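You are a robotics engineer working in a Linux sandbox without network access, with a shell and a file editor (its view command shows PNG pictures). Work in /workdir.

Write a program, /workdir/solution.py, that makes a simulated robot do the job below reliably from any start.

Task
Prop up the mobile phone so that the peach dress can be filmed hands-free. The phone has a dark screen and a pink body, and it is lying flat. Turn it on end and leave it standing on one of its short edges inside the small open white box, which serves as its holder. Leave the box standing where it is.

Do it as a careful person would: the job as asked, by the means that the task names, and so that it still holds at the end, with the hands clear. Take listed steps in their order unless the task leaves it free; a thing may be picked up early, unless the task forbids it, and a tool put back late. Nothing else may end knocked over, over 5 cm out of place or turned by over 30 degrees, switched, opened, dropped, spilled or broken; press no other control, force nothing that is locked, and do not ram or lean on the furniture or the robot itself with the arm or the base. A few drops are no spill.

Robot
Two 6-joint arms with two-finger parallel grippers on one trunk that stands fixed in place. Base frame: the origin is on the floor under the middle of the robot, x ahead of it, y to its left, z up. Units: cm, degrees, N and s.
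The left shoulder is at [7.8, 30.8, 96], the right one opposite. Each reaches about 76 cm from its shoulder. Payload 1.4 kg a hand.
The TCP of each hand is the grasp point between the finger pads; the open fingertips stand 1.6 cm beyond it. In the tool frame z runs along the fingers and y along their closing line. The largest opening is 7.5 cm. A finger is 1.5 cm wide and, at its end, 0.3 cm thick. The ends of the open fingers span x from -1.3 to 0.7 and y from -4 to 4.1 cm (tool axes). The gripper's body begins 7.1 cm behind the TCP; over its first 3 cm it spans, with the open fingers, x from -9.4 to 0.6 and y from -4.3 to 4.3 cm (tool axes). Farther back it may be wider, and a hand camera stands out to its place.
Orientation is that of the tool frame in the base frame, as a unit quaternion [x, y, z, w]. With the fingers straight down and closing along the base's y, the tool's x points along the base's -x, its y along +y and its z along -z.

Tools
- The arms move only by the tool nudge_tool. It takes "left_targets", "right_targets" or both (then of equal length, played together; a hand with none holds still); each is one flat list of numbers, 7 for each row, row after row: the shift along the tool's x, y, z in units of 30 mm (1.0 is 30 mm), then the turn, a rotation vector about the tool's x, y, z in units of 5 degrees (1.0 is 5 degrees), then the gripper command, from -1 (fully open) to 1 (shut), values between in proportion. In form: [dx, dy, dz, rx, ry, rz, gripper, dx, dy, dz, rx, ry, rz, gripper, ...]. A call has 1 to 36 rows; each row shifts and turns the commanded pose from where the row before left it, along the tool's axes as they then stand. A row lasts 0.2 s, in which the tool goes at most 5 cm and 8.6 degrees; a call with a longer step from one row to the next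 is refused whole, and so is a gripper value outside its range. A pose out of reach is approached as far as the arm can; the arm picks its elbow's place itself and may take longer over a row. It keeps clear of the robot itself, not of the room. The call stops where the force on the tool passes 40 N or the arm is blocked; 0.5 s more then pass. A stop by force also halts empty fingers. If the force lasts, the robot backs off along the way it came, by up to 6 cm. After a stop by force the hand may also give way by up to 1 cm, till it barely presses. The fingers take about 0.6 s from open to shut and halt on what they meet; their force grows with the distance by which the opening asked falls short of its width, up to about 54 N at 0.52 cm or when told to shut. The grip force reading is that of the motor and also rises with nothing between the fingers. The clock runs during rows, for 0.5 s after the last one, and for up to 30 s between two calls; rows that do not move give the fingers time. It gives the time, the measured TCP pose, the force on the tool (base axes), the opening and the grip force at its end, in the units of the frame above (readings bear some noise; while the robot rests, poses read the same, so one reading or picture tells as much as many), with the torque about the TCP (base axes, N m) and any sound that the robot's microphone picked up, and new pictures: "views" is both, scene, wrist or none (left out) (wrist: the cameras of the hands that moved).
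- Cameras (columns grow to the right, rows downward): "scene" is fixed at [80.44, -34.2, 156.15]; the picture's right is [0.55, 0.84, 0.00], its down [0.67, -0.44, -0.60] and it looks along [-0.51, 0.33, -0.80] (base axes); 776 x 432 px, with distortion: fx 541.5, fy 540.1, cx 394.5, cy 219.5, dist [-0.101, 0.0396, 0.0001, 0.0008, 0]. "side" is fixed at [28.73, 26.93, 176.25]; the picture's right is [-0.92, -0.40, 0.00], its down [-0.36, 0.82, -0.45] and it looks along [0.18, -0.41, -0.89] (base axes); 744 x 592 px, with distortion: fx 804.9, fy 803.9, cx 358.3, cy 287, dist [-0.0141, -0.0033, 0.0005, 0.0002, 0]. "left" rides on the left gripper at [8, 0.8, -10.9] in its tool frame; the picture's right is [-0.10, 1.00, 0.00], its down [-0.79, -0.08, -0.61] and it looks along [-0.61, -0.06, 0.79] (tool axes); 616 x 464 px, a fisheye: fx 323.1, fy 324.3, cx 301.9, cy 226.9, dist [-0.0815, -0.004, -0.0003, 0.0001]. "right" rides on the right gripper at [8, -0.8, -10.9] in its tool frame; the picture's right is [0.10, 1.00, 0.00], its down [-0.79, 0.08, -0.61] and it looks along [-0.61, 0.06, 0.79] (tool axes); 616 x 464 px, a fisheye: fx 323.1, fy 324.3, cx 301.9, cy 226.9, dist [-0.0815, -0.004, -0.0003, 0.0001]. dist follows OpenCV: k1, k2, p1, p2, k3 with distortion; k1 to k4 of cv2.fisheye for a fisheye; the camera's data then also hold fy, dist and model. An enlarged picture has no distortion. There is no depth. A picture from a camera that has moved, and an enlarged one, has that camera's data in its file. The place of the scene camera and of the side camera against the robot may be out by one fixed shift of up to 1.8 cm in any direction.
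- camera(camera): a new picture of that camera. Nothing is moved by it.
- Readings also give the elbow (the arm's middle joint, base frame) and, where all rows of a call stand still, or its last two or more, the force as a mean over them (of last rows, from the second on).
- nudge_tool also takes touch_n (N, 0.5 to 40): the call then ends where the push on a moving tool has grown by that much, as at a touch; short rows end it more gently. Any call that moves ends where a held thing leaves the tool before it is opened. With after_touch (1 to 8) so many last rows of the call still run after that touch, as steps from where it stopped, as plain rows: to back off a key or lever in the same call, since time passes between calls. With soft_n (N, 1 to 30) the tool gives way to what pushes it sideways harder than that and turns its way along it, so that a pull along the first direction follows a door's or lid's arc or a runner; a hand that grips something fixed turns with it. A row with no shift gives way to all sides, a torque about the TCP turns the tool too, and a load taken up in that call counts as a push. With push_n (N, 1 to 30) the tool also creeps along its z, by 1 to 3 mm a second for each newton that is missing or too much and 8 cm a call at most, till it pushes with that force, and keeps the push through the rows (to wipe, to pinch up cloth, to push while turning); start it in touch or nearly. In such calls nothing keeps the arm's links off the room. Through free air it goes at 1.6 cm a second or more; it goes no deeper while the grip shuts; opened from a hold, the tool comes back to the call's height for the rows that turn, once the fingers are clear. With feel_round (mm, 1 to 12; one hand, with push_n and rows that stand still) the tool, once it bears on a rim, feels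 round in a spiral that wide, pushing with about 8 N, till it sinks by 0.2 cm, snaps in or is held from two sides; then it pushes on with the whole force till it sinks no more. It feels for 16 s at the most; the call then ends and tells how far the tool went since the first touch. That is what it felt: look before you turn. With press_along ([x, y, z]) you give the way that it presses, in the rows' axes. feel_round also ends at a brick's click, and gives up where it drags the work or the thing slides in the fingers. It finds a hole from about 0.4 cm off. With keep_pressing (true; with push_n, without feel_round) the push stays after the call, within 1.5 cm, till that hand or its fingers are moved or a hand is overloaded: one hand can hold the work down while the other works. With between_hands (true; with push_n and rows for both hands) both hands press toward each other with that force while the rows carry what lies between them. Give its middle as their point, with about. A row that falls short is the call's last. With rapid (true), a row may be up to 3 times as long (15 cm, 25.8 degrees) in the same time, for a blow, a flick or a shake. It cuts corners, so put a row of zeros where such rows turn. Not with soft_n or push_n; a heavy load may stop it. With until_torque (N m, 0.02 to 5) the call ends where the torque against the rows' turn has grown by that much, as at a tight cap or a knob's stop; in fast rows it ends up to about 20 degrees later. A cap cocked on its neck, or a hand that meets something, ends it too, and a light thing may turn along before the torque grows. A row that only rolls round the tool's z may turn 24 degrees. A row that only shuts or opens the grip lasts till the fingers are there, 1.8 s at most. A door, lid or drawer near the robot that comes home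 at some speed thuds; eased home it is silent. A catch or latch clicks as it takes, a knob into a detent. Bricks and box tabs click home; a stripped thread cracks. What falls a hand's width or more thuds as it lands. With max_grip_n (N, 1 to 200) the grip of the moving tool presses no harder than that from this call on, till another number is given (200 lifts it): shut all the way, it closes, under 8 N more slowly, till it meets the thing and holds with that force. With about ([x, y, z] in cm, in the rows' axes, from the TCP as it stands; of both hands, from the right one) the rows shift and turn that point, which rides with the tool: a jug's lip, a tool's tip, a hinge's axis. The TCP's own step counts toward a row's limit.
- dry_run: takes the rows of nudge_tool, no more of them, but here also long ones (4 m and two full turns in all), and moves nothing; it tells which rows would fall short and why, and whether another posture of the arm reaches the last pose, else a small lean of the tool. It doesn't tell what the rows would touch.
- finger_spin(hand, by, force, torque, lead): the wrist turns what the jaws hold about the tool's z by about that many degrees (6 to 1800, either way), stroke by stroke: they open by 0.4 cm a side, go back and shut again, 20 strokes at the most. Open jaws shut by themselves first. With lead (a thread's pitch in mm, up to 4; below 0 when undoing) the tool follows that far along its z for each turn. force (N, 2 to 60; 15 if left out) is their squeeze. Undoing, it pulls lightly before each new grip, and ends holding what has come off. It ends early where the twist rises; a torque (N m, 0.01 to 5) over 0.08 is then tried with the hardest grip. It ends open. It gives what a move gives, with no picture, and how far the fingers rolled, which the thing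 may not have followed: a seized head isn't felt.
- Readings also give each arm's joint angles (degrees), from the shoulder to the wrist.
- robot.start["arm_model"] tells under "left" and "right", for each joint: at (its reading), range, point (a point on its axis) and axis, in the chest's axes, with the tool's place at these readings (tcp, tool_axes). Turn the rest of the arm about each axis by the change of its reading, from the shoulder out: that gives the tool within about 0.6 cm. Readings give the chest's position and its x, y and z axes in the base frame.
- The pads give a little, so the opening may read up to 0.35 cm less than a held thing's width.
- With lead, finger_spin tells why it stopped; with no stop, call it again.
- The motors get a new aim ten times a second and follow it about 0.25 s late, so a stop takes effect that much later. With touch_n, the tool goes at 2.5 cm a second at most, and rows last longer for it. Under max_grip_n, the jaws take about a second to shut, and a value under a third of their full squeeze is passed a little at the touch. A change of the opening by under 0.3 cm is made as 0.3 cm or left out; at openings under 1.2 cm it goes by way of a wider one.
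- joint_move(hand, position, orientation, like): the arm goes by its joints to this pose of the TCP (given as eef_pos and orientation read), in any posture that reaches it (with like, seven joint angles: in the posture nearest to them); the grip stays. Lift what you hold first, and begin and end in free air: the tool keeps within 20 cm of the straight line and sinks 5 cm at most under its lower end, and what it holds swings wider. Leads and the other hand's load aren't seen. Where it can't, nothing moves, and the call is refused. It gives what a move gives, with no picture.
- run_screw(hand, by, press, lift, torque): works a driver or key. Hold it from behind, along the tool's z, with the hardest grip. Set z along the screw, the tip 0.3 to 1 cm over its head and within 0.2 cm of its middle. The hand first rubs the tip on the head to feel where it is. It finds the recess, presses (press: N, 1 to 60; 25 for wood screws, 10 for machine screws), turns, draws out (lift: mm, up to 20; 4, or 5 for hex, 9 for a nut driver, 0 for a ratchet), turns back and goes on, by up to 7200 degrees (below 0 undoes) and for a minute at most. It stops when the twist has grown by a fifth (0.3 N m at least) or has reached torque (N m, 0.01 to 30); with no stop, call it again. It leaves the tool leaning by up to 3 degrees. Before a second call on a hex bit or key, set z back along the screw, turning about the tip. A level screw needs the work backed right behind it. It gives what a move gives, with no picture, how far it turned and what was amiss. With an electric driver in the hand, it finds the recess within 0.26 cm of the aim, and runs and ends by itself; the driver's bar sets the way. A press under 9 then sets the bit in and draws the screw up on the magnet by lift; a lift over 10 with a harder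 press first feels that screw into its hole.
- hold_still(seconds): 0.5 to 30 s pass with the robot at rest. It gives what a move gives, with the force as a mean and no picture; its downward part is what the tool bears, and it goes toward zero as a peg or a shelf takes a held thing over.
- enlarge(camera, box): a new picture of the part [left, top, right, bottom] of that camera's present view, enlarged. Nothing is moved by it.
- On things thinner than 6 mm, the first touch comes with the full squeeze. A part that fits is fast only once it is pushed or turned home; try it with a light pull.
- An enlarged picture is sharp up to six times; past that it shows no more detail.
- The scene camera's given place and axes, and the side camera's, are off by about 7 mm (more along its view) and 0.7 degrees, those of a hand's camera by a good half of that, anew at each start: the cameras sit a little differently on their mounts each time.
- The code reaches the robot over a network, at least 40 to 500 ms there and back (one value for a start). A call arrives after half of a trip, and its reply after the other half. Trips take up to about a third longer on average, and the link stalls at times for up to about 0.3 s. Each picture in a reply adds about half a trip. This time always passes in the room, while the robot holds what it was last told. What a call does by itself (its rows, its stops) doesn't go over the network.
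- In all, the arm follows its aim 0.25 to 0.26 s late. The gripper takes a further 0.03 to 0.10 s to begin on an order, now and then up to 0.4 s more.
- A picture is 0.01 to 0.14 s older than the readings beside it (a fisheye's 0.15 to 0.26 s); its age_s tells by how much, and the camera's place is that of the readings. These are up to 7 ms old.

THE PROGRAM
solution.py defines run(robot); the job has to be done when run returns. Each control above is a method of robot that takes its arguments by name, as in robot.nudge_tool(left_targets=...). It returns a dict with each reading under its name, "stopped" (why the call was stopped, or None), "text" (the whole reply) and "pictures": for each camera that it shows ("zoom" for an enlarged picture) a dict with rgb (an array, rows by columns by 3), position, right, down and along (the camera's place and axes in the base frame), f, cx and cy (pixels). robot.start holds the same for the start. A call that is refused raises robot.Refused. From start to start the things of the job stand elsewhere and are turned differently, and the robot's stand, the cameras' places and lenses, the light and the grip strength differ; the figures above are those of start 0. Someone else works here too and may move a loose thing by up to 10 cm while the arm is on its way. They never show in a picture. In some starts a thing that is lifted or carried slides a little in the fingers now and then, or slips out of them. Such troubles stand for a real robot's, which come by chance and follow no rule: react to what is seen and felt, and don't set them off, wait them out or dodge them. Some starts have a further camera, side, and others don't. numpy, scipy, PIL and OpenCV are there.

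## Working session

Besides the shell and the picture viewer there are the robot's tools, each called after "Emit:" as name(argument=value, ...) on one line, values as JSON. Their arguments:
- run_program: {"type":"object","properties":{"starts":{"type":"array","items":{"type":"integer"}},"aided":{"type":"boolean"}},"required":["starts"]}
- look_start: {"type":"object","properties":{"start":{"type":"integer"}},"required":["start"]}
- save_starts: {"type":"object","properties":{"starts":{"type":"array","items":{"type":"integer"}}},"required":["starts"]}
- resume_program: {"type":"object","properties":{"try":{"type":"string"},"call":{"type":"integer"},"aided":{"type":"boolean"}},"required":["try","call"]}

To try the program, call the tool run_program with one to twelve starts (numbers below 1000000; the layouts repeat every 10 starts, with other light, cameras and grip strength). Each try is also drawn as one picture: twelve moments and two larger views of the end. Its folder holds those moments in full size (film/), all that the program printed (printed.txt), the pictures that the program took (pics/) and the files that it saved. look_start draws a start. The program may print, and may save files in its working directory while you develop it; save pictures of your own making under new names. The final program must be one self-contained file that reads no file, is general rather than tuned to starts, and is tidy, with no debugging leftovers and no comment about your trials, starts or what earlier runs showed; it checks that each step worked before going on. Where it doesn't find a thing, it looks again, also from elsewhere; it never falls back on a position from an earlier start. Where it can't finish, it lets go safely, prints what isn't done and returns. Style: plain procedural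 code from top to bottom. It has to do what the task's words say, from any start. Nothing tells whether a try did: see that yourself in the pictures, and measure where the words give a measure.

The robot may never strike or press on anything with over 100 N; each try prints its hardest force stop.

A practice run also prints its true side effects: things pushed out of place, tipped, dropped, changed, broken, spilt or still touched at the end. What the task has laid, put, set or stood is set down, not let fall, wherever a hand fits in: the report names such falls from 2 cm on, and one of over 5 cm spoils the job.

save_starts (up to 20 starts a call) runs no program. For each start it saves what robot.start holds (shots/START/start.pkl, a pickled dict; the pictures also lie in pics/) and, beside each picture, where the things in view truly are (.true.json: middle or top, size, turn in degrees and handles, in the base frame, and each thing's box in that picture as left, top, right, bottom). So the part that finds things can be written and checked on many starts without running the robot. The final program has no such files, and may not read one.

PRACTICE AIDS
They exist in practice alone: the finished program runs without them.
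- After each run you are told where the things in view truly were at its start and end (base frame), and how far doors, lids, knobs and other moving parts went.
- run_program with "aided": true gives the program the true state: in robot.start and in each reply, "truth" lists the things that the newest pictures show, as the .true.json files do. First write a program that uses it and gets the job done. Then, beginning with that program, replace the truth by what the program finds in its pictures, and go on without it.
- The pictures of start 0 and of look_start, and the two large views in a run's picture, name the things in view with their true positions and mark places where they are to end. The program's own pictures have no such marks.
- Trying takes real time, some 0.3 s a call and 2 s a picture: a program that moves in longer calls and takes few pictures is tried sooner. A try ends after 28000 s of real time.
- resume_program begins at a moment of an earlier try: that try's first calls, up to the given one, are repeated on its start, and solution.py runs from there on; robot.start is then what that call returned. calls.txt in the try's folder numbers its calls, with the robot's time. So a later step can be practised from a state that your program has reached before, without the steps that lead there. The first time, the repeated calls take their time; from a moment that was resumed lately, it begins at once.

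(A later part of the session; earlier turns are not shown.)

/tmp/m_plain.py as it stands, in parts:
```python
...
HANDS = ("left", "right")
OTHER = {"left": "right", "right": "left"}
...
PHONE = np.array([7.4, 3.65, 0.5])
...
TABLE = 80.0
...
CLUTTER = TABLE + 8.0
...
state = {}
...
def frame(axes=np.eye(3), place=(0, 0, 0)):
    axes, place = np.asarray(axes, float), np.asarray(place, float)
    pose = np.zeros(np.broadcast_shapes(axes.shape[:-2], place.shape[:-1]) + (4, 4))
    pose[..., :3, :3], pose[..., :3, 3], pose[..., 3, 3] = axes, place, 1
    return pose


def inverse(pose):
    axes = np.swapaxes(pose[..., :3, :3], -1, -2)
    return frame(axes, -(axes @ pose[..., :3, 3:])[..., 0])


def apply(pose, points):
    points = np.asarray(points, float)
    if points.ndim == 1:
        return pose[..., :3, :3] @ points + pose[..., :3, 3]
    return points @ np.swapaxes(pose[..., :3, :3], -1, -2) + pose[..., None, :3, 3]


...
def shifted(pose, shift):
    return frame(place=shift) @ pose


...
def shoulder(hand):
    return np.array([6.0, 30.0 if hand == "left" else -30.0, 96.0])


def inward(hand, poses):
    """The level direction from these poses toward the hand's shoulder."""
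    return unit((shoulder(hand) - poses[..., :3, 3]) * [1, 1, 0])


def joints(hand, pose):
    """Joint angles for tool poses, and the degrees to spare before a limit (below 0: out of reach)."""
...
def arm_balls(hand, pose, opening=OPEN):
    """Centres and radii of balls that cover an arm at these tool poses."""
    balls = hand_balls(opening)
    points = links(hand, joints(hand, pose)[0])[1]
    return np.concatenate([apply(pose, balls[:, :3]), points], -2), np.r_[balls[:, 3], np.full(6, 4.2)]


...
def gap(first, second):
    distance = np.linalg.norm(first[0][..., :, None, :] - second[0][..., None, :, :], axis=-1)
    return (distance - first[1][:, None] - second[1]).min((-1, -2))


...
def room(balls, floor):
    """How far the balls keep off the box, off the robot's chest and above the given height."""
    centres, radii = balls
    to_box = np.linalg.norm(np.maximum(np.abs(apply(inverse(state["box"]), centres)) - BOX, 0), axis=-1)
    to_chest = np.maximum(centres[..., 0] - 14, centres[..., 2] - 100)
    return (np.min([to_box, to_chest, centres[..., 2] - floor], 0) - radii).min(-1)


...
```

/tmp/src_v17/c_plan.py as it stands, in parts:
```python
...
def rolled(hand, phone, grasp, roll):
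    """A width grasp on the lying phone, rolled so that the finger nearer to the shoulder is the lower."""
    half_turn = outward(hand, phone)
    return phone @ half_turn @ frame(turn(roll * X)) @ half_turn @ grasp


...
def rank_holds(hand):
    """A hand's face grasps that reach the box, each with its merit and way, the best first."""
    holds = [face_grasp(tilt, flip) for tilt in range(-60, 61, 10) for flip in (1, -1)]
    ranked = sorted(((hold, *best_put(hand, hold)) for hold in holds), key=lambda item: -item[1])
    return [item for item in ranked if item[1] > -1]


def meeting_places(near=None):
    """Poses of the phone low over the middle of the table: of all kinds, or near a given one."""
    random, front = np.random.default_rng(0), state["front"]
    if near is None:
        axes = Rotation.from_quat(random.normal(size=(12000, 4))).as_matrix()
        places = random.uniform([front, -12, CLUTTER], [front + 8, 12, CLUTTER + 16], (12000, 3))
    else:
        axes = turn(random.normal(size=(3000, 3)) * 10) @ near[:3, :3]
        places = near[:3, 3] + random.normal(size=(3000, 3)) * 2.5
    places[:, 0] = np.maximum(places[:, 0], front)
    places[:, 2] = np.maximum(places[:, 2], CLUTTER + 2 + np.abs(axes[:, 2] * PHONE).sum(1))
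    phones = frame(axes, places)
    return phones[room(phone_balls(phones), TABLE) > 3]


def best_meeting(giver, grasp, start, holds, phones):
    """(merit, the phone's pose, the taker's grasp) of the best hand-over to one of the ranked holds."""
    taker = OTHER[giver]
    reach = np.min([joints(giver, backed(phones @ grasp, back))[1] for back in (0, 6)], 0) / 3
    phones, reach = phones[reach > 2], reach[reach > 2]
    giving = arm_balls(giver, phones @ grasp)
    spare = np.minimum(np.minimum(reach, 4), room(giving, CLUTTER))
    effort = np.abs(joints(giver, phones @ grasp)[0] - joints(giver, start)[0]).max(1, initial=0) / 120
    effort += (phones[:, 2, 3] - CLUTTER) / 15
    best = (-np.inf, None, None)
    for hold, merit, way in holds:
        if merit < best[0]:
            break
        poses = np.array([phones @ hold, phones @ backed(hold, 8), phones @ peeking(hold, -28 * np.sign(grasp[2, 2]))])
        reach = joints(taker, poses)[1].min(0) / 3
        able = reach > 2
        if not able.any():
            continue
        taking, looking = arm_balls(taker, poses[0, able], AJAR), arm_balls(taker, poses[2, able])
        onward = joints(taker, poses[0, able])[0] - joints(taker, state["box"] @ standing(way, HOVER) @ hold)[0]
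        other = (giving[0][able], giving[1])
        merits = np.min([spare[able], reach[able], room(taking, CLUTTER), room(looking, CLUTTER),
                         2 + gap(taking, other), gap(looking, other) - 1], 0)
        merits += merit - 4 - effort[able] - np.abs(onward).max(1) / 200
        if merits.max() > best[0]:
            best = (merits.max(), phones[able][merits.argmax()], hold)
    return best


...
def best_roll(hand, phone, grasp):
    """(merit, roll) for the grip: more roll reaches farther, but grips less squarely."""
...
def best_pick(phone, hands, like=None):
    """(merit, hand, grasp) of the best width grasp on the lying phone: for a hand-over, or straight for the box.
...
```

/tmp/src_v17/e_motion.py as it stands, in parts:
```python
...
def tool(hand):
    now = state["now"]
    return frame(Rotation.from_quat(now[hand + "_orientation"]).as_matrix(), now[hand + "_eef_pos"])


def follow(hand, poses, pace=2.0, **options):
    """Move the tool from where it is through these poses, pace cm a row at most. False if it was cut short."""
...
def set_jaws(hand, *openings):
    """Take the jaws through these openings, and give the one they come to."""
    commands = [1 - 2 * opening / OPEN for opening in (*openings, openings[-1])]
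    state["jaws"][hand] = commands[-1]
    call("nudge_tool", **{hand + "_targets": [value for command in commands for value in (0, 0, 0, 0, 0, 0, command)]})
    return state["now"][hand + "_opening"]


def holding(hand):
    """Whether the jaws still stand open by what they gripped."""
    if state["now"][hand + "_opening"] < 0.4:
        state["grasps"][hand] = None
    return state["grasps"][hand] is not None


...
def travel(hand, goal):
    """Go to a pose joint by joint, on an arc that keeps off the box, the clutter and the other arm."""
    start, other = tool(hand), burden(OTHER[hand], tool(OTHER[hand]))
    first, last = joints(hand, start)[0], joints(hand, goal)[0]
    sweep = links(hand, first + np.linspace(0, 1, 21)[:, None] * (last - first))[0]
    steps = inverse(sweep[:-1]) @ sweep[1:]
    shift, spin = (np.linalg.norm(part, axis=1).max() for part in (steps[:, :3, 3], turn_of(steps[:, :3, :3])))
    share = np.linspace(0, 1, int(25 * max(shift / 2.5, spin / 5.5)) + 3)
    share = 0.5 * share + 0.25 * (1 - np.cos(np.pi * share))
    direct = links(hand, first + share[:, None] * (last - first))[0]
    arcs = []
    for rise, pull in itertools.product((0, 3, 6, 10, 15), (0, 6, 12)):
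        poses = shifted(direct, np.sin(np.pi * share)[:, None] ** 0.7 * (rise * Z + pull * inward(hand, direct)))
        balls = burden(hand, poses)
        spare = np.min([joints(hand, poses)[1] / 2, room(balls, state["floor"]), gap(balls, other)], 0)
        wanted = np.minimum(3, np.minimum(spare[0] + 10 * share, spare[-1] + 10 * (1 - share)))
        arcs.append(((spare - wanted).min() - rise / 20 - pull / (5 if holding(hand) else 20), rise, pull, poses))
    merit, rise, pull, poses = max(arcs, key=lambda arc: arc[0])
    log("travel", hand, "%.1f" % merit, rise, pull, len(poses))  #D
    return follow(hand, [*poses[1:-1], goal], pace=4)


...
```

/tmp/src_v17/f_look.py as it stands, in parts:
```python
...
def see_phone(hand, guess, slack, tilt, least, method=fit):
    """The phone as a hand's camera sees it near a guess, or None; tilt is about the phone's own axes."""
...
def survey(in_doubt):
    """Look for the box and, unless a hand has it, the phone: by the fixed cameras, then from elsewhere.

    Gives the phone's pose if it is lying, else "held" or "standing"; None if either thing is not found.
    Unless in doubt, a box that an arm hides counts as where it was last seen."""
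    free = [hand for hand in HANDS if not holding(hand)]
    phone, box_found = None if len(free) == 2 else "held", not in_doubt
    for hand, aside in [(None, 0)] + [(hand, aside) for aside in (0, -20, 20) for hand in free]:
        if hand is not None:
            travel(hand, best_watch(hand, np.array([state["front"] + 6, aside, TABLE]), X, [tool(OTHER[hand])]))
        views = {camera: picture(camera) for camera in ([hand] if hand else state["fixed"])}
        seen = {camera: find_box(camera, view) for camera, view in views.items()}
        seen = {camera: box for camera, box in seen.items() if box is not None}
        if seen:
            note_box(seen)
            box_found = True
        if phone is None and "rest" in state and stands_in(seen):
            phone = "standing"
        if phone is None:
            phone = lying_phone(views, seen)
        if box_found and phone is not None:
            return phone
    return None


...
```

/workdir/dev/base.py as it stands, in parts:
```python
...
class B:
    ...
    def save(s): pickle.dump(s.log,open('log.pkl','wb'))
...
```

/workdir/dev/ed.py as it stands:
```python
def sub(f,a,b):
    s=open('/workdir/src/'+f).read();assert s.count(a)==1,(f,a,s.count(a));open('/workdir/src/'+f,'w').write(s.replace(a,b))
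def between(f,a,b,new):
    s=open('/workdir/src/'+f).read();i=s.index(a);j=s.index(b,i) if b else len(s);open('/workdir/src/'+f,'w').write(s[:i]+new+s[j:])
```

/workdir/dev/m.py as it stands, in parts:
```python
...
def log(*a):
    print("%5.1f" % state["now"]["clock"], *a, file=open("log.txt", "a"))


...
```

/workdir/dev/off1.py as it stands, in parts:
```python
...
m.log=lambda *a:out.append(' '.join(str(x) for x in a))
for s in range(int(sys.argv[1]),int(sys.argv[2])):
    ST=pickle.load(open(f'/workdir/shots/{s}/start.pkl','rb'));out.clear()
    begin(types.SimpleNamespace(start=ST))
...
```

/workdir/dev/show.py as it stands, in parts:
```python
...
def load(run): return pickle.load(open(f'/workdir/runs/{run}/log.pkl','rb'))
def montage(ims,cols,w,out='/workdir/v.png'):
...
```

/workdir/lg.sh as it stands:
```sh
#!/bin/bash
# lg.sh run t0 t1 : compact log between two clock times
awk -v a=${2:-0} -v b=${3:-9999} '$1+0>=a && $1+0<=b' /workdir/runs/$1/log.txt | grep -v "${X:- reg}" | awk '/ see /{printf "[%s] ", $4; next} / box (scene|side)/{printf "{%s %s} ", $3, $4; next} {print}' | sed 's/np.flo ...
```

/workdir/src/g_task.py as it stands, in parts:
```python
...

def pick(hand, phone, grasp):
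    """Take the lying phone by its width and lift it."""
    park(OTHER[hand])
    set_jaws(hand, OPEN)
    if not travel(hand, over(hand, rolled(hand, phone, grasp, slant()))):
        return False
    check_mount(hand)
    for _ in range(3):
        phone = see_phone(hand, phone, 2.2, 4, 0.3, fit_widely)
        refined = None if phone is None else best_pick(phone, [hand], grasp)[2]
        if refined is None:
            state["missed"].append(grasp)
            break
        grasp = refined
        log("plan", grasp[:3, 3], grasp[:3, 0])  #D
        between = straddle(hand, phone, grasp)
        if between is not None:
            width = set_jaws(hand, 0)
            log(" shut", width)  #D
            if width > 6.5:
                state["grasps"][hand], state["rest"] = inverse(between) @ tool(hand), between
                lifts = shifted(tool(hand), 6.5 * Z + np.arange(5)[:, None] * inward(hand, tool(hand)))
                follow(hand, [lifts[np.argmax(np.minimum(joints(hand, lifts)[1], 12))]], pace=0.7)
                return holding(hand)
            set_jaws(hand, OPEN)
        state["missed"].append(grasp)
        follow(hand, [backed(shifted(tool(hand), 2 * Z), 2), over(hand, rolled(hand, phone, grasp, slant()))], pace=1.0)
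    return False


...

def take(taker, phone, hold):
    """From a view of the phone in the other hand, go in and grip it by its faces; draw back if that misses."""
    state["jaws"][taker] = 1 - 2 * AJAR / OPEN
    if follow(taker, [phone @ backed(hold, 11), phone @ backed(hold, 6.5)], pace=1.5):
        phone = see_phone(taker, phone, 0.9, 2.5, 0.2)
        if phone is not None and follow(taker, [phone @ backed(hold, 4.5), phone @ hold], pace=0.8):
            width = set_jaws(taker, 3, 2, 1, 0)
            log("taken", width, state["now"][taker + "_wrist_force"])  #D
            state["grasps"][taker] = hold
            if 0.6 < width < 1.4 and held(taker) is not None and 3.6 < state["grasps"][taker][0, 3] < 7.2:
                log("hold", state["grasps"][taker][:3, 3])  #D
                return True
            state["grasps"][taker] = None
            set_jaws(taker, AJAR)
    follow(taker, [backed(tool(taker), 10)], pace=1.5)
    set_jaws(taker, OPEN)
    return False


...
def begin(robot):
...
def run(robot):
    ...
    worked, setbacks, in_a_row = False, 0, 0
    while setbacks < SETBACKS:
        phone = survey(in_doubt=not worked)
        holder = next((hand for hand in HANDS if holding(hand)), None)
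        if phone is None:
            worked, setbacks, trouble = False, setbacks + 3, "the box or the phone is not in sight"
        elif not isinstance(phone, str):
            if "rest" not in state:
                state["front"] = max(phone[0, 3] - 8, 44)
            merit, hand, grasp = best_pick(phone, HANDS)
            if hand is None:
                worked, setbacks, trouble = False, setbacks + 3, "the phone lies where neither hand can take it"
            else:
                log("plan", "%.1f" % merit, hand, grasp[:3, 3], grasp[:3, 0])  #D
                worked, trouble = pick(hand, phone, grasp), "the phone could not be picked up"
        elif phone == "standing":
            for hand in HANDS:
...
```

View /workdir/v.png

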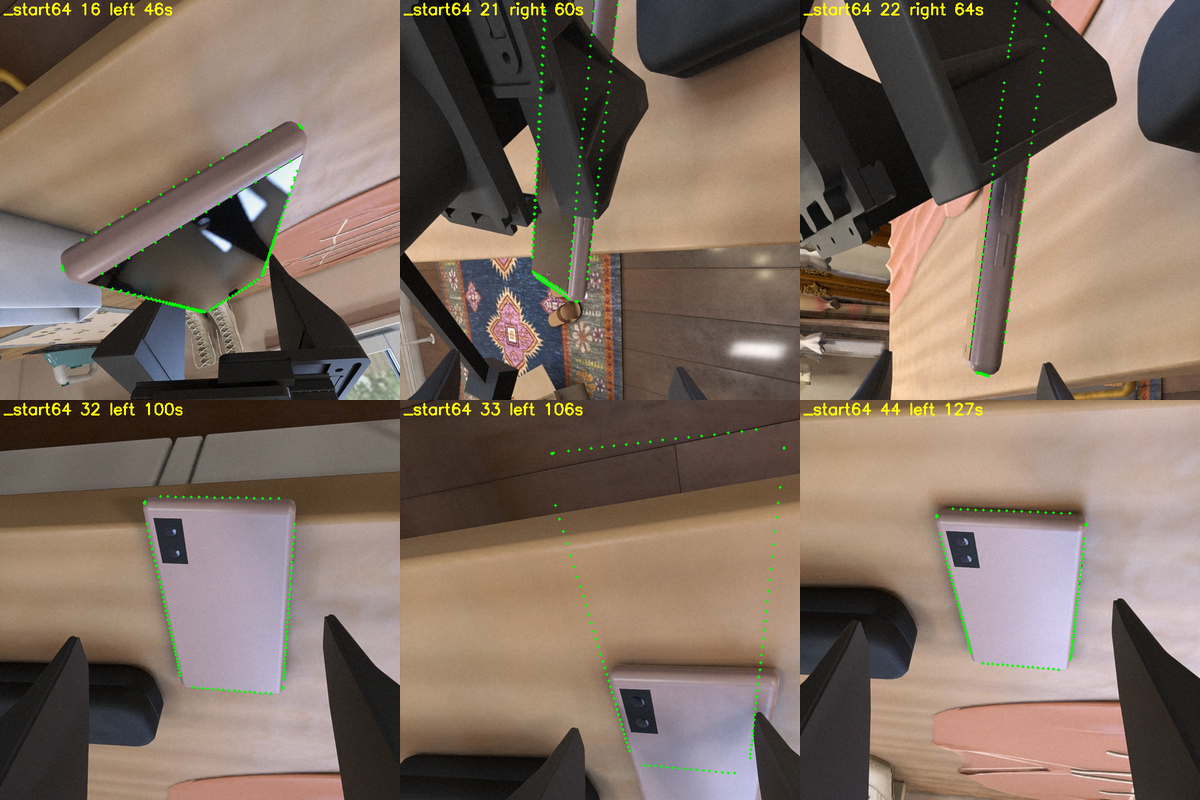

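```bash
cd /workdir; cat > solution.py <<'E'
import numpy as np
from PIL import Image
def run(robot):
    def show(r,n):
        print(n,r['left_opening'],r['left_gripper_force'],r['right_opening'],r['right_gripper_force'],r['right_wrist_force'],r['stopped'])
        ims=[robot.camera(camera=c) for c in ('right','left','scene')]
        print([(t['centre'],t.get('tilt')) for t in ims[-1].get('truth',[]) if t['name']=='phone'])
        for i,c in zip(ims,('right','left','scene')): Image.fromarray(i['pictures'][c]['rgb']).save(f't_{n}_{c}.png')
    show(robot.start,0)
    rows=[x for o in (3,2,1,0,0) for x in (0,0,0,0,0,0,1-2*o/7.5)]
    show(robot.nudge_tool(right_targets=rows),1)
    show(robot.hold_still(seconds=1),2)
E
```

```text
(no output)
```

Emit:
resume_program(try="030_start64", call=40, aided=true)

```text
start 64: the program ran to its end; ended at 72 s after 11 calls; force stops 0; side effects: none; picture: runs/031_start64/film.png
truly, at the start (base frame, cm): phone middle [59.0, 11.0, 84.6], turned -90.0 degrees; small gift box top [52.8, -6.4, 80.3], turned 109.0 degrees; small gift box middle [52.8, -6.4, 84.8], turned 109.0 degrees; glasses case lid middle [59.0, 11.0, 83.5], turned to -0.0 degrees (shut 0.0, open 105.0); record key middle [59.0, 5.2, 85.2], slid to -0.0 (shut 0.0, open 0.2); glasses case middle [59.0, 11.0, 81.0], turned -90.0 degrees; tape dispenser middle [57.0, -36.0, 83.6], turned -90.0 degrees
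truly, at the end (base frame, cm): phone middle [48.7, 23.4, 80.6], turned -16.0 degrees; small gift box top [52.8, -6.4, 80.3], turned 109.0 degrees; glasses case lid middle [59.3, 11.0, 83.5], turned to -0.0 degrees (shut 0.0, open 105.0); glasses case middle [59.3, 11.0, 81.0], turned -89.0 degrees; record key middle [54.3, 21.8, 80.2], slid to 0.01 (shut 0.0, open 0.2); small gift box middle [52.8, -6.4, 84.8], turned 109.0 degrees; polish lid middle [78.0, -4.0, 81.5], turned -90.0 degrees; polish tin middle [78.0, -4.0, 80.8], turned -90.0 degrees; third bench drawer middle [65.8, -6.3, 67.3], slid to -0.0 (shut 0.0, open 34.0); polish dauber middle [77.0, -13.0, 83.7], turned -90.0 degrees; shoe brush middle [87.5, -10.0, 82.0], turned -85.0 degrees
truly, parts that move: glasses case lid turns from 0 (shut) to 105 (open) degrees: -0 at the start, -0 to -0 on the way, -0 at the end; record key slides from 0 (shut) to 2 (open) mm: -0 at the start, -0 to 0.1 on the way, 0.1 at the end; second bench drawer slides from 0 (shut) to 340 (open) mm: 0 at the start, 0 to 0 on the way, 0 at the end; third bench drawer slides from 0 (shut) to 340 (open) mm: -0 at the start, -0 to -0 on the way, -0 at the end
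0 6.79 59.2 4.99 0.1 [-6.4, -9.9, 2.0] None
[([51.7, 16.1, 93.8], 13)]
1 0.0 45.8 1.98 0.1 [-0.4, 0.1, -1.1] stopped in row 2 (left hand): the held thing left the tool; the commanded pose is now the measured one
[([48.7, 23.4, 80.6], 179)]
2 0.0 46.1 1.98 0.0 [-0.6, 0.6, 0.7] None
[([48.7, 23.4, 80.6], 179)]
```

```bash
cd /workdir/dev; python3 - <<'E'
from show import *
ims=[np.array(Image.open(f'/workdir/runs/031_start64/t_0_{c}.png')) for c in ('right','left','scene')]
montage(ims[:2],2,616)
E
cat ../runs/031_start64/calls.txt | tail -14 | head -4
```

```text
38 64.1 s nudge_tool
39 64.1 s enlarge
40 67.0 s nudge_tool
41 67.0 s camera
```

View /workdir/v.png

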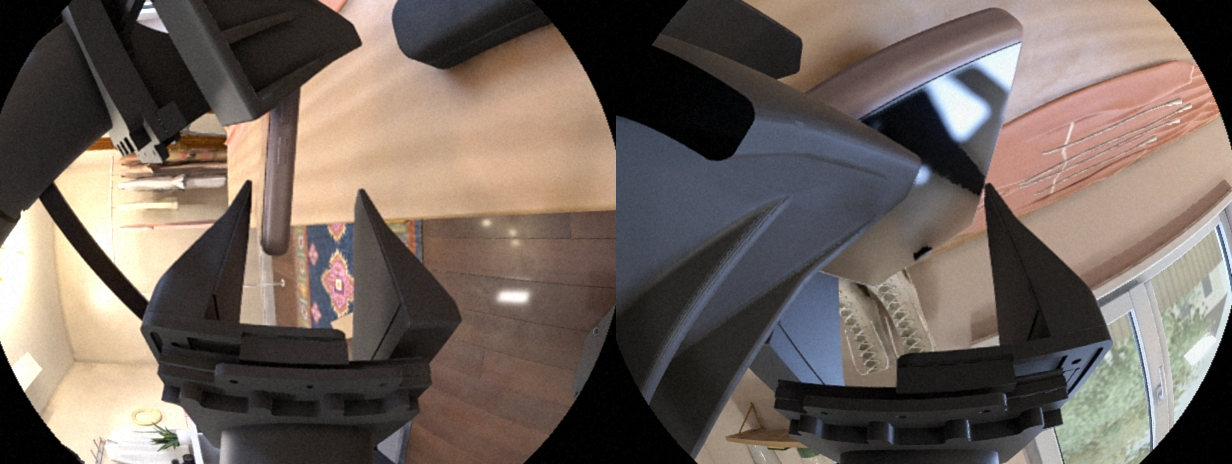

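```bash
cd /workdir; for d in runs/028_* runs/030_*; do awk -v n=${d##*_} '/phone scene/&&!p{gsub(/[\[\]]/,""); p=1; x=$5;y=$6} / meeting /&&!m{gsub(/[\[\]]/,""); m=1; printf "%s merit %s d(%.0f,%.0f) z %.0f hold %s ", n,$3,$4-x,$5-y,$6,$7; t=1; next} t&&/travel left/{print "rise",$5,"pull",$6,"n",$7; t=0}' $d/log.txt; done | sort -k1.7,1.7 
```

```text
start60 merit -0.2 d(0,5) z 93 hold 40.0 rise 6 pull 0 n 25
start70 merit 0.6 d(-4,0) z 94 hold 50.0 rise 6 pull 0 n 26
start61 merit 1.8 d(-4,14) z 96 hold -40.0 rise 6 pull 0 n 39
start71 merit 1.8 d(-4,9) z 96 hold -30.0 rise 6 pull 0 n 36
start62 merit 0.9 d(-8,5) z 97 hold -60.0 rise 6 pull 0 n 43
start72 merit 1.0 d(-7,-2) z 97 hold -60.0 rise 6 pull 0 n 43
start53 merit 0.5 d(-8,-5) z 97 hold -60.0 rise 6 pull 0 n 42
start63 merit 0.7 d(-8,-4) z 97 hold -60.0 rise 6 pull 0 n 42
start54 merit -0.5 d(-7,2) z 93 hold 60.0 rise 10 pull 0 n 22
start64 merit -0.4 d(-7,3) z 93 hold 60.0 rise 10 pull 0 n 23
start74 merit -0.2 d(-7,2) z 93 hold 60.0 rise 6 pull 0 n 22
start55 merit 0.9 d(-8,11) z 97 hold -50.0 rise 6 pull 0 n 44
start65 merit 0.9 d(-8,9) z 97 hold -50.0 rise 6 pull 0 n 44
start56 merit 1.5 d(-3,5) z 93 hold 40.0 rise 6 pull 0 n 24
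start66 merit 1.6 d(-3,3) z 93 hold 40.0 rise 6 pull 0 n 25
start76 merit 1.5 d(-4,5) z 93 hold 40.0 rise 6 pull 0 n 23
start57 merit 1.2 d(-5,10) z 96 hold -30.0 rise 6 pull 0 n 38
start67 merit 1.2 d(-4,-2) z 97 hold -30.0 rise 6 pull 0 n 37
start58 merit 1.0 d(-5,6) z 97 hold -60.0 rise 10 pull 0 n 41
start68 merit 1.0 d(-2,-3) z 98 hold -60.0 rise 6 pull 0 n 41
start59 merit 1.1 d(-3,8) z 94 hold 60.0 rise 6 pull 0 n 20
start69 merit 1.3 d(-5,9) z 94 hold 60.0 rise 3 pull 0 n 21
```

```bash
cd /workdir/dev; python3 - <<'E'
from ed import *
sub('g_task.py','see_phone(hand, phone, 2.2, 4, 0.3, fit_widely)','see_phone(hand, phone, 2.2, 4, 0.23, fit_widely)')
sub('g_task.py','''                lifts = shifted(tool(hand), 6.5 * Z + np.arange(5)[:, None] * inward(hand, tool(hand)))
                follow(hand, [lifts[np.argmax(np.minimum(joints(hand, lifts)[1], 12))]], pace=0.7)
                return holding(hand)
''','''                lift(hand, between)
                return holding(hand)
''')
sub('g_task.py','''def pick(hand, phone, grasp):
''','''def lift(hand, phone):
    """Raise the gripped phone as straight as the arm reaches, but away from the table's edge if it lay near that."""
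    rise = 6.5 * Z + np.clip(state["front"] - 1 - phone[0, 3], 0, 6) * X
    poses = shifted(tool(hand), rise + np.arange(5)[:, None] * inward(hand, tool(hand)))
    follow(hand, [poses[np.argmax(np.minimum(joints(hand, poses)[1], 12))]], pace=0.7)


def pick(hand, phone, grasp):
''')
sub('g_task.py','''state["front"] = max(phone[0, 3] - 8, 44)''','''state["front"] = phone[0, 3] - 8''')
sub('c_plan.py','''np.random.default_rng(0), state["front"]''','''np.random.default_rng(0), max(state["front"], 44)''')
sub('f_look.py','''np.array([state["front"] + 6, aside, TABLE])''','''np.array([state["front"] + 7, aside, TABLE])''')
sub('g_task.py','''def take(taker, phone, hold):
''','''def centre_jaws(hand, phone):
    """Move the jaws sideways till the phone is midway between them, so that shutting doesn't lever it."""
    for _ in range(2):
        phone = see_phone(hand, phone, 0.6, 1.5, 0.25)
        aside = 0 if phone is None else (phone[:3, 3] - tool(hand)[:3, 3]) @ phone[:3, 2]
        log(" aside %.2f" % aside, state["now"][hand + "_wrist_force"])  #D
        if not 0.4 < abs(aside) < 2:
            return
        follow(hand, [shifted(tool(hand), aside * phone[:3, 2])], pace=0.5)


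def take(taker, phone, hold):
''')
sub('g_task.py','''            width = set_jaws(taker, 3, 2, 1, 0)
''','''            centre_jaws(taker, phone)
            width = set_jaws(taker, 3, 2, 1, 0)
''')
sub('e_motion.py','''    arcs = []
    for rise''','''    arcs, laden = [], holding(hand)
    for rise''')
sub('e_motion.py','''room(balls, state["floor"]), gap(balls, other)], 0)''','''room(balls, state["floor"] - 4 * laden), gap(balls, other)], 0)''')
sub('e_motion.py','''        arcs.append(((spare - wanted).min() - rise / 20 - pull / (5 if holding(hand) else 20), rise, pull, poses))
''','''        detour = rise / 10 + pull / 5 if laden else (rise + pull) / 20
        arcs.append(((spare - wanted).min() - detour, rise, pull, poses))
''')
sub('e_motion.py','''    """Go to a pose joint by joint, on an arc that keeps off the box, the clutter and the other arm."""
''','''    """Go to a pose joint by joint, on an arc that keeps off the box, the clutter and the other arm.

    The phone is carried low and over the table."""
''')
E
cd ..; ./build.sh; grep -n '"front"' src/*.py; cat > dev/off2.py <<'E'
# offline: carry arcs for the saved starts
exec(open('off1.py').read().split('for s in range')[0])
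for s in range(int(sys.argv[1]),int(sys.argv[2])):
    ST=pickle.load(open(f'/workdir/shots/{s}/start.pkl','rb'));out.clear()
    begin(types.SimpleNamespace(start=ST))
    phone=survey(True);state['front']=phone[0,3]-8;mer,h,g=best_pick(phone,HANDS)
    pose=shifted(rolled(h,phone,g,best_roll(h,phone,g)[1]),6.5*Z);g=inverse(shifted(phone,6.5*Z))@pose
    def put_tool(hh,p,op): state['now'].update({hh+'_eef_pos':p[:3,3],hh+'_orientation':Rotation.from_matrix(p[:3,:3]).as_quat(),hh+'_opening':op})
    put_tool(h,pose,7.25);state['grasps'][h]=g;put_tool(OTHER[h],frame(np.diag([-1,1,-1]),[27,1.25*shoulder(OTHER[h])[1],101]),7.5)
    holds=rank_holds(OTHER[h]);me=best_meeting(h,g,pose,holds,meeting_places())[1];mm,me,hold=best_meeting(h,g,pose,holds,np.r_[[me],meeting_places(me)])
    got=[];m.follow=lambda hand,poses,**k:got.append(np.array(poses))
    travel(h,me@g);ph=got[0]@inverse(g)
    corners=apply(ph,np.array(list(itertools.product((-1,1),(-1,1),(0,))))*PHONE)[...,2].min(1)
    b=arm_balls(h,got[0]);low=(b[0][...,2]-b[1]).min(1)
    print(s,out[-1],'centre z',ph[::4,2,3].round(),'x min %.0f'%(ph[:,0,3].min()-phone[0,3]),'corner min %.1f hand min %.1f'%(corners.min(),low.min()))
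E
cd dev; python3 off2.py 0 10
```

```text
1221 /workdir/final.py
src/c_plan.py:78:    random, front = np.random.default_rng(0), max(state["front"], 44)
src/f_look.py:190:            travel(hand, best_watch(hand, np.array([state["front"] + 7, aside, TABLE]), X, [tool(OTHER[hand])]))
src/g_task.py:62:    rise = 6.5 * Z + np.clip(state["front"] - 1 - phone[0, 3], 0, 6) * X
src/g_task.py:284:                state["front"] = phone[0, 3] - 8
0 travel left -0.3 3 0 27 centre z [92. 93. 94. 94. 95. 94. 94.] x min -2 corner min 90.4 hand min 93.0
1 travel left -0.3 3 0 39 centre z [91. 92. 93. 93. 94. 95. 96. 96. 97. 96.] x min -3 corner min 90.3 hand min 93.2
2 travel left 0.5 0 0 20 centre z [91. 91. 92. 93. 93.] x min -8 corner min 91.0 hand min 93.5
3 travel left -0.4 3 0 42 centre z [91. 92. 92. 93. 93. 95. 96. 97. 97. 98. 97.] x min -9 corner min 90.3 hand min 93.2
4 travel left -0.3 3 0 22 centre z [92. 93. 94. 94. 94. 93.] x min -7 corner min 90.5 hand min 93.0
5 travel left -0.5 3 0 42 centre z [91. 92. 92. 93. 94. 95. 96. 97. 97. 98. 97.] x min -9 corner min 90.3 hand min 93.2
6 travel left -0.1 0 0 24 centre z [91. 91. 92. 92. 93. 93.] x min -3 corner min 90.4 hand min 93.0
7 travel left 0.5 0 0 20 centre z [91. 91. 92. 93. 93.] x min -7 corner min 91.0 hand min 93.5
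8 travel left -0.3 3 0 43 centre z [91. 92. 93. 94. 95. 96. 97. 97. 98. 97. 97.] x min -8 corner min 90.3 hand min 93.4
9 travel left 0.4 0 0 21 centre z [91. 91. 92. 93. 93.] x min -3 corner min 90.9 hand min 93.5
```

```bash
cd /workdir/dev; sed -i "s/print(s,out\[-1\],/print(s,g[0,3].round(),'%.1f'%(mm+float(os.environ.get('K',0))*max(state['front']+6-me[0,3],0)),heading(-hold[:3,2]).round(),out[-1][7:],/; s/^exec/import os\nexec/" off2.py; K=0 python3 off2.py 0 10 | cut -c1-150 > /tmp/a.txt; python3 - <<'E'
from ed import *
sub('c_plan.py','''    effort += (phones[:, 2, 3] - CLUTTER) / 15
''','''    effort += (phones[:, 2, 3] - CLUTTER) / 15 + np.maximum(state["front"] + 6 - phones[:, 0, 3], 0) / 10
''')
E
cd ..; ./build.sh; cd dev; K=0.1 python3 off2.py 0 10 | cut -c1-150 > /tmp/b.txt; paste -d'\n' /tmp/a.txt /tmp/b.txt | sed 's/corner.*//'
```

```text
1221 /workdir/final.py
0 -1.0 0.6 40.0 left -0.3 3 0 27 centre z [92. 93. 94. 94. 95. 94. 94.] x min -2 
0 -1.0 0.6 40.0 left -0.3 3 0 27 centre z [92. 93. 94. 94. 95. 94. 94.] x min -2 
1 -1.0 1.8 -40.0 left -0.3 3 0 39 centre z [91. 92. 93. 93. 94. 95. 96. 96. 97. 96.] x min -3 
1 -1.0 1.8 -40.0 left -0.3 3 0 39 centre z [91. 92. 93. 93. 94. 95. 96. 96. 97. 96.] x min -3 
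2 -1.0 1.2 60.0 left 0.5 0 0 20 centre z [91. 91. 92. 93. 93.] x min -8 
2 -1.0 1.0 60.0 left -0.4 0 0 23 centre z [91. 91. 92. 92. 93. 94.] x min -1 
3 -1.0 0.9 -50.0 left -0.4 3 0 42 centre z [91. 92. 92. 93. 93. 95. 96. 97. 97. 98. 97.] x min -9 
3 -1.0 0.8 -50.0 left -1.0 3 0 44 centre z [91. 92. 92. 92. 93. 94. 95. 96. 97. 98. 98.] x min -6 
4 -1.0 -0.3 60.0 left -0.3 3 0 22 centre z [92. 93. 94. 94. 94. 93.] x min -7 
4 -1.0 -0.6 60.0 left -0.4 3 0 24 centre z [92. 93. 94. 94. 94. 93.] x min -2 
5 -1.0 1.0 -50.0 left -0.5 3 0 42 centre z [91. 92. 92. 93. 94. 95. 96. 97. 97. 98. 97.] x min -9 
5 -1.0 0.9 -50.0 left -1.0 3 0 43 centre z [91. 92. 92. 92. 93. 94. 95. 96. 97. 98. 98.] x min -6 
6 -1.0 1.5 40.0 left -0.1 0 0 24 centre z [91. 91. 92. 92. 93. 93.] x min -3 
6 -1.0 1.5 40.0 left -0.3 3 0 25 centre z [92. 93. 94. 95. 95. 94.] x min -1 
7 -1.0 1.0 60.0 left 0.5 0 0 20 centre z [91. 91. 92. 93. 93.] x min -7 
7 -1.0 0.9 60.0 left -0.3 3 0 23 centre z [92. 93. 94. 95. 94. 94.] x min -2 
8 -1.0 1.0 -60.0 left -0.3 3 0 43 centre z [91. 92. 93. 94. 95. 96. 97. 97. 98. 97. 97.] x min -8 
8 -1.0 1.0 40.0 left -0.3 3 0 27 centre z [92. 93. 94. 94. 95. 94. 94.] x min -2 
9 -1.0 1.3 60.0 left 0.4 0 0 21 centre z [91. 91. 92. 93. 93.] x min -3 
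9 -1.0 1.2 60.0 left -0.3 3 0 22 centre z [92. 93. 94. 95. 94. 93.] x min -1 
```

Emit:
run_program(starts=[64,70,44,68,53,57], aided=true)

```text
start 64: the program ran to its end; ended at 166 s after 121 calls; force stops 0; side effects: none; picture: runs/032_start64/film.png
truly, at the start (base frame, cm): phone middle [59.0, 11.0, 84.6], turned -90.0 degrees; small gift box top [52.8, -6.4, 80.3], turned 109.0 degrees; small gift box middle [52.8, -6.4, 84.8], turned 109.0 degrees; glasses case lid middle [59.0, 11.0, 83.5], turned to -0.0 degrees (shut 0.0, open 105.0); record key middle [59.0, 5.2, 85.2], slid to -0.0 (shut 0.0, open 0.2); glasses case middle [59.0, 11.0, 81.0], turned -90.0 degrees; tape dispenser middle [57.0, -36.0, 83.6], turned -90.0 degrees
truly, at the end (base frame, cm): phone middle [53.7, -7.1, 87.8], turned 118.0 degrees; small gift box top [52.8, -6.4, 80.3], turned 109.0 degrees; tape dispenser middle [57.0, -36.0, 83.6], turned -90.0 degrees; small gift box middle [52.8, -6.4, 84.8], turned 109.0 degrees; record key middle [53.5, -6.5, 82.0], slid to -0.0 (shut 0.0, open 0.2); glasses case lid middle [58.4, 11.5, 83.5], turned to -0.0 degrees (shut 0.0, open 105.0)
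truly, parts that move: glasses case lid turns from 0 (shut) to 105 (open) degrees: -0 at the start, -0 to -0 on the way, -0 at the end; record key slides from 0 (shut) to 2 (open) mm: -0 at the start, -0 to -0 on the way, -0 at the end; second bench drawer slides from 0 (shut) to 340 (open) mm: 0 at the start, 0 to 0 on the way, 0 at the end; third bench drawer slides from 0 (shut) to 340 (open) mm: -0 at the start, -0 to -0 on the way, -0 at the end
failed at 72
The phone stands in the box.

start 70: the program ran to its end; ended at 759 s after 516 calls; force stops 0; side effects: spectacle case was pushed out of place; picture: runs/032_start70/film.png
truly, at the start (base frame, cm): phone middle [54.0, 6.0, 84.6], turned -90.0 degrees; small gift box top [44.9, -25.6, 80.3], turned -177.0 degrees; small gift box middle [44.9, -25.6, 84.8], turned -177.0 degrees; record key middle [54.0, 0.2, 85.2], slid to -0.0 (shut 0.0, open 0.2); glasses case lid middle [54.0, 6.0, 83.5], turned to -0.0 degrees (shut 0.0, open 105.0); tape dispenser middle [52.0, -41.0, 83.6], turned -90.0 degrees; glasses case middle [54.0, 6.0, 81.0], turned -90.0 degrees
truly, at the end (base frame, cm): phone middle [73.2, 28.0, 84.6], turned -48.0 degrees; small gift box top [44.9, -25.6, 80.3], turned -177.0 degrees; small gift box middle [44.9, -25.6, 84.8], turned -177.0 degrees; tape dispenser middle [52.0, -41.0, 83.6], turned -90.0 degrees
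truly, parts that move: record key slides from 0 (shut) to 2 (open) mm: -0 at the start, -0 to -0 on the way, -0 at the end; glasses case lid turns from 0 (shut) to 105 (open) degrees: -0 at the start, -0 to -0 on the way, -0 at the end; second bench drawer slides from 0 (shut) to 340 (open) mm: 0 at the start, 0 to 0 on the way, 0 at the end; third bench drawer slides from 0 (shut) to 340 (open) mm: -0 at the start, -0 to -0 on the way, -0 at the end
failed at 40
failed at 132
failed at 222
failed at 311
failed at 399
failed at 496
failed at 586
failed at 630
failed at 678
failed at 738
failed at 751
Not done: the phone does not stand in the box; the phone lies where neither hand can take it.

start 44: the program ran to its end; ended at 322 s after 157 calls; force stops 0; side effects: phone on the floor; picture: runs/032_start44/film.png
truly, at the start (base frame, cm): phone middle [59.0, 11.0, 84.6], turned -90.0 degrees; small gift box top [52.8, -6.4, 80.3], turned 109.0 degrees; small gift box middle [52.8, -6.4, 84.8], turned 109.0 degrees; glasses case lid middle [59.0, 11.0, 83.5], turned to -0.0 degrees (shut 0.0, open 105.0); record key middle [59.0, 5.2, 85.2], slid to -0.0 (shut 0.0, open 0.2); glasses case middle [59.0, 11.0, 81.0], turned -90.0 degrees; tape dispenser middle [57.0, -36.0, 83.6], turned -90.0 degrees
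truly, at the end (base frame, cm): phone middle [-21.6, 100.9, 0.7], turned 124.0 degrees; small gift box top [52.8, -6.4, 80.3], turned 109.0 degrees; tape dispenser middle [57.0, -36.0, 83.6], turned -90.0 degrees; small gift box middle [52.8, -6.4, 84.8], turned 109.0 degrees; glasses case lid middle [58.6, 11.3, 83.5], turned to -0.0 degrees (shut 0.0, open 105.0)
truly, parts that move: glasses case lid turns from 0 (shut) to 105 (open) degrees: -0 at the start, -0 to -0 on the way, -0 at the end; record key slides from 0 (shut) to 2 (open) mm: -0 at the start, -0 to -0 on the way, -0 at the end; third bench drawer slides from 0 (shut) to 340 (open) mm: -0 at the start, -0 to -0 on the way, -0 at the end; second bench drawer slides from 0 (shut) to 340 (open) mm: 0 at the start, 0 to 0 on the way, 0 at the end
failed at 56
failed at 111
failed at 176
failed at 240
failed at 306
Not done: the phone does not stand in the box; the box or the phone is not in sight.

start 68: the program ran to its end; ended at 139 s after 88 calls; force stops 0; side effects: none; picture: runs/032_start68/film.png
truly, at the start (base frame, cm): phone middle [54.0, 6.0, 84.6], turned -90.0 degrees; small gift box top [46.2, -22.1, 80.3], turned -3.0 degrees; small gift box middle [46.2, -22.1, 84.8], turned -3.0 degrees; tape dispenser middle [52.0, -41.0, 83.6], turned -90.0 degrees; record key middle [54.0, 0.2, 85.2], slid to -0.0 (shut 0.0, open 0.2); glasses case lid middle [54.0, 6.0, 83.5], turned to -0.0 degrees (shut 0.0, open 105.0); glasses case middle [54.0, 6.0, 81.0], turned -90.0 degrees
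truly, at the end (base frame, cm): phone middle [44.8, -21.8, 87.8], turned -15.0 degrees; small gift box top [46.2, -22.1, 80.3], turned -3.0 degrees; small gift box middle [46.2, -22.1, 84.8], turned -3.0 degrees; tape dispenser middle [52.0, -41.0, 83.6], turned -90.0 degrees; glasses case lid middle [54.0, 6.0, 83.5], turned to -0.0 degrees (shut 0.0, open 105.0)
truly, parts that move: record key slides from 0 (shut) to 2 (open) mm: -0 at the start, -0 to -0 on the way, -0 at the end; glasses case lid turns from 0 (shut) to 105 (open) degrees: -0 at the start, -0 to -0 on the way, -0 at the end; second bench drawer slides from 0 (shut) to 340 (open) mm: 0 at the start, 0 to 0 on the way, 0 at the end; third bench drawer slides from 0 (shut) to 340 (open) mm: -0 at the start, -0 to -0 on the way, -0 at the end
The phone stands in the box.

start 53: the program ran to its end; ended at 117 s after 91 calls; force stops 0; side effects: none; picture: runs/032_start53/film.png
truly, at the start (base frame, cm): phone middle [54.0, 11.0, 84.6], turned -90.0 degrees; small gift box top [52.6, -9.2, 80.3], turned -81.0 degrees; small gift box middle [52.6, -9.2, 84.8], turned -81.0 degrees; record key middle [54.0, 5.2, 85.2], slid to -0.0 (shut 0.0, open 0.2); tape dispenser middle [52.0, -36.0, 83.6], turned -90.0 degrees; glasses case lid middle [54.0, 11.0, 83.5], turned to -0.0 degrees (shut 0.0, open 105.0); glasses case middle [54.0, 11.0, 81.0], turned -90.0 degrees
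truly, at the end (base frame, cm): phone middle [53.2, -10.0, 87.8], turned 113.0 degrees; small gift box top [52.6, -9.2, 80.3], turned -81.0 degrees; tape dispenser middle [52.0, -36.0, 83.6], turned -90.0 degrees; glasses case lid middle [54.0, 11.0, 83.5], turned to -0.0 degrees (shut 0.0, open 105.0); small gift box middle [52.6, -9.2, 84.8], turned -81.0 degrees; glasses case middle [54.0, 11.0, 81.0], turned -90.0 degrees; record key middle [53.1, -9.4, 82.0], slid to -0.0 (shut 0.0, open 0.2)
truly, parts that move: record key slides from 0 (shut) to 2 (open) mm: -0 at the start, -0 to -0 on the way, -0 at the end; glasses case lid turns from 0 (shut) to 105 (open) degrees: -0 at the start, -0 to -0 on the way, -0 at the end; second bench drawer slides from 0 (shut) to 340 (open) mm: 0 at the start, 0 to 0 on the way, 0 at the end; third bench drawer slides from 0 (shut) to 340 (open) mm: -0 at the start, -0 to -0 on the way, -0 at the end
The phone stands in the box.

start 57: the program ran to its end; ended at 124 s after 89 calls; force stops 0; side effects: none; picture: runs/032_start57/film.png
truly, at the start (base frame, cm): phone middle [49.0, 6.0, 84.6], turned -90.0 degrees; small gift box top [48.8, -18.8, 80.3], turned 75.0 degrees; small gift box middle [48.8, -18.8, 84.8], turned 75.0 degrees; glasses case lid middle [49.0, 6.0, 83.5], turned to -0.0 degrees (shut 0.0, open 105.0); record key middle [49.0, 0.2, 85.2], slid to -0.0 (shut 0.0, open 0.2); glasses case middle [49.0, 6.0, 81.0], turned -90.0 degrees; tape dispenser middle [47.0, -41.0, 83.6], turned -90.0 degrees; polish dauber middle [67.0, -18.0, 83.7], turned -90.0 degrees; third bench drawer middle [55.8, -11.3, 67.3], slid to -0.0 (shut 0.0, open 34.0); polish lid middle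 [68.0, -9.0, 81.5], turned -90.0 degrees; polish tin middle [68.0, -9.0, 80.8], turned -90.0 degrees
truly, at the end (base frame, cm): phone middle [48.8, -19.7, 87.8], turned 79.0 degrees; small gift box top [48.8, -18.8, 80.3], turned 75.0 degrees; tape dispenser middle [47.0, -41.0, 83.6], turned -90.0 degrees; small gift box middle [48.8, -18.8, 84.8], turned 75.0 degrees; record key middle [48.9, -19.1, 82.0], slid to -0.0 (shut 0.0, open 0.2); glasses case lid middle [49.1, 6.0, 83.5], turned to -0.0 degrees (shut 0.0, open 105.0); glasses case middle [49.1, 6.0, 81.0], turned -90.0 degrees; second bench drawer middle [55.8, 39.2, 67.3], slid to 0.0 (shut 0.0, open 34.0)
truly, parts that move: glasses case lid turns from 0 (shut) to 105 (open) degrees: -0 at the start, -0 to -0 on the way, -0 at the end; record key slides from 0 (shut) to 2 (open) mm: -0 at the start, -0 to -0 on the way, -0 at the end; third bench drawer slides from 0 (shut) to 340 (open) mm: -0 at the start, -0 to -0 on the way, -0 at the end; second bench drawer slides from 0 (shut) to 340 (open) mm: 0 at the start, 0 to 0 on the way, 0 at the end
The phone stands in the box.
```

```bash
cd /workdir; grep -h aside runs/032_*/log.txt | awk '{printf "%s ",$3}'; echo; X=' reg\|still\| rel\|mount\|roll' W=100 ./lg.sh 032_start70 14 135 | cut -c1-100 | sed 's/spare//; s/along//'
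```

```text
-0.01 -0.46 -0.43 -0.02 -0.14 
[0.47] 17.7 plan [-1. 0. 0.] [ 0.94 0. -0.34]
 17.7 tips [5.78 7.7 9.77]  -11.33  35 [-4.0, 2.1, -1.4]
[0.52] 24.6 tips [1.41 1.67 4.02]  0.44  34 [1.3, 0.7, 1.3]
[0.47] 27.3 tips [ 1.16 -1.4 0.94]  0.64  38 [-0.6, -0.7, 2.5]
[0.50] 29.3 tips [-0. -1.82 0.51]  0.75  32 [-5.3, 2.4, -0.6]
[0.44] 31.4 tips [ 0.09 -3.06 -0.85]  0.19  31 [-4.9, 1.3, 0.4]
[0.45] 33.8 tips [-0.04 -3.17 -1.53]  0.14  22 [-6.5, 2.5, -0.3]
 35.9 shut 7.25
 39.0 stopped left stopped in row 10 (left hand): the held thing left the tool; the commanded pose i
 40.1 FAILED the phone could not be picked up
 40.1 travel left 0.0 0 0 30
 47.0 TRUE phone [54.3, 6.8, 84.6] -87.0 0
{scene 0.77} {side 0.77} 47.0 phone scene 0.52 [51.9 9.43 84.21] [ 0.02 -0.01 1. ] 93.0 [0.8 0.01]
 47.0 phone side 0.53 [53.92 8.49 83.47] [-0.01 -0.01 1. ] 93.0 [0.8 0.03]
 47.0 plan 0.1 left [-1. 0. 0.] [ 0.98 0. -0.17]
 56.7 travel left 0.0 0 0 23
[0.47] 62.2 plan [-1. 0. 0.] [ 0.94 0. -0.34]
 62.2 tips [5.65 7.72 9.88]  -11.06  36 [-2.1, 1.0, -0.4]
[0.51] 69.0 tips [1.32 1.89 4.21]  0.22  33 [-0.6, 0.7, 2.0]
[0.46] 71.8 tips [ 1.21 -1.64 0.63]  0.52  36 [-0.5, -0.1, 1.6]
[0.47] 73.7 tips [ 0.43 -2.03 0.25]  0.63  32 [-5.7, 2.5, -0.3]
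[0.48] 75.4 tips [ 0.3 -2.01 0.13]  0.71  29 [-6.2, 1.9, -0.7]
 77.2 TRUE phone [55.1, 6.8, 84.6] -84.0 0
 77.2 TRUE glasses case [54.6, 6.1, 81.0] -86.0 0
[0.45] 77.2 tips [ 0.17 -1.49 0.67]  0.80  25 [-6.1, 2.8, -1.2]
[0.45] 78.7 tips [ 0.15 -1.44 0.73]  0.85  24 [-7.5, 2.1, -0.6]
 80.2 TRUE phone [55.7, 6.8, 84.6] -81.0 0
 80.2 TRUE glasses case [55.3, 6.1, 81.0] -83.0 0
[0.46] 80.2 tips [ 0.14 -1.41 0.76]  0.95  22 [-6.8, 2.3, -0.8]
[0.46] 84.6 plan [-1. 0. 0.] [ 0.87 0. -0.5 ]
 84.6 tips [3.48 5.75 7.97]  -9.29  43 [4.8, -2.6, 1.1]
[0.50] 90.8 tips [1.17 2.34 4.76]  -0.25  41 [-0.3, 0.6, 1.2]
[0.49] 92.7 tips [1.11 1.03 3.35]  0.27  39 [1.4, 0.3, 1.3]
[0.46] 95.2 tips [ 1.31 -1.42 0.89]  0.26  43 [-0.5, -0.5, 2.4]
[0.45] 97.2 tips [ 0.44 -1.95 0.33]  0.33  39 [-10.4, 4.3, -1.2]
[0.41] 98.9 tips [ 0.32 -1.9 0.28]  0.40  36 [-6.6, 2.1, -0.1]
100.7 TRUE phone [56.1, 6.8, 84.6] -79.0 0
100.7 TRUE glasses case [55.7, 6.1, 81.0] -81.0 0
[0.43] 100.7 tips [ 0.26 -1.77 0.34]  0.48  33 [-7.2, 1.4, -0.6]
102.4 TRUE phone [56.6, 6.8, 84.6] -76.0 0
102.4 TRUE glasses case [56.3, 6.1, 81.0] -78.0 0
[0.43] 102.4 tips [ 0.17 -1.47 0.65]  0.47  30 [-7.0, 1.2, -1.4]
104.0 TRUE phone [57.1, 6.9, 84.6] -74.0 0
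104.0 TRUE glasses case [56.8, 6.2, 81.0] -77.0 0
[0.45] 104.0 tips [ 0.12 -1.37 0.79]  0.51  28 [-6.1, 2.5, -0.4]
[0.47] 108.4 plan [-1. 0. 0.] [ 0.87 0. -0.5 ]
108.4 tips [2.76 4.64 6.86]  -10.29  50 [3.9, -2.7, 0.8]
[0.48] 114.9 tips [1.09 2.56 5.02]  -0.12  36 [-0.3, 0.9, 2.0]
[0.48] 116.8 tips [1.01 1.22 3.59]  0.05  34 [-0.4, -0.7, 2.3]
[0.44] 119.4 tips [ 1.24 -1.57 0.75]  0.08  37 [0.1, 0.0, 2.5]
[0.45] 121.3 tips [ 0.36 -1.98 0.32]  0.27  33 [-6.7, 2.5, -0.3]
[0.41] 123.0 tips [ 0.34 -1.98 0.21]  0.31  30 [-5.9, 1.5, -0.4]
124.8 TRUE phone [57.6, 7.0, 84.6] -71.0 0
124.8 TRUE glasses case [57.3, 6.3, 81.0] -74.0 0
[0.43] 124.8 tips [ 0.21 -1.64 0.53]  0.40  27 [-7.6, 2.0, 0.1]
126.3 TRUE phone [58.0, 7.1, 84.6] -69.0 0
126.3 TRUE glasses case [57.8, 6.4, 81.0] -72.0 0
[0.44] 126.3 tips [ 0.17 -1.54 0.66]  0.49  25 [-6.9, 2.6, -1.1]
127.8 TRUE phone [58.4, 7.3, 84.6] -67.0 0
127.8 TRUE glasses case [58.2, 6.6, 81.0] -70.0 0
[0.43] 127.8 tips [ 0.13 -1.48 0.74]  0.56  23 [-7.5, 2.1, -1.2]
132.2 FAILED the phone could not be picked up
132.2 travel left -0.2 3 0 23
```

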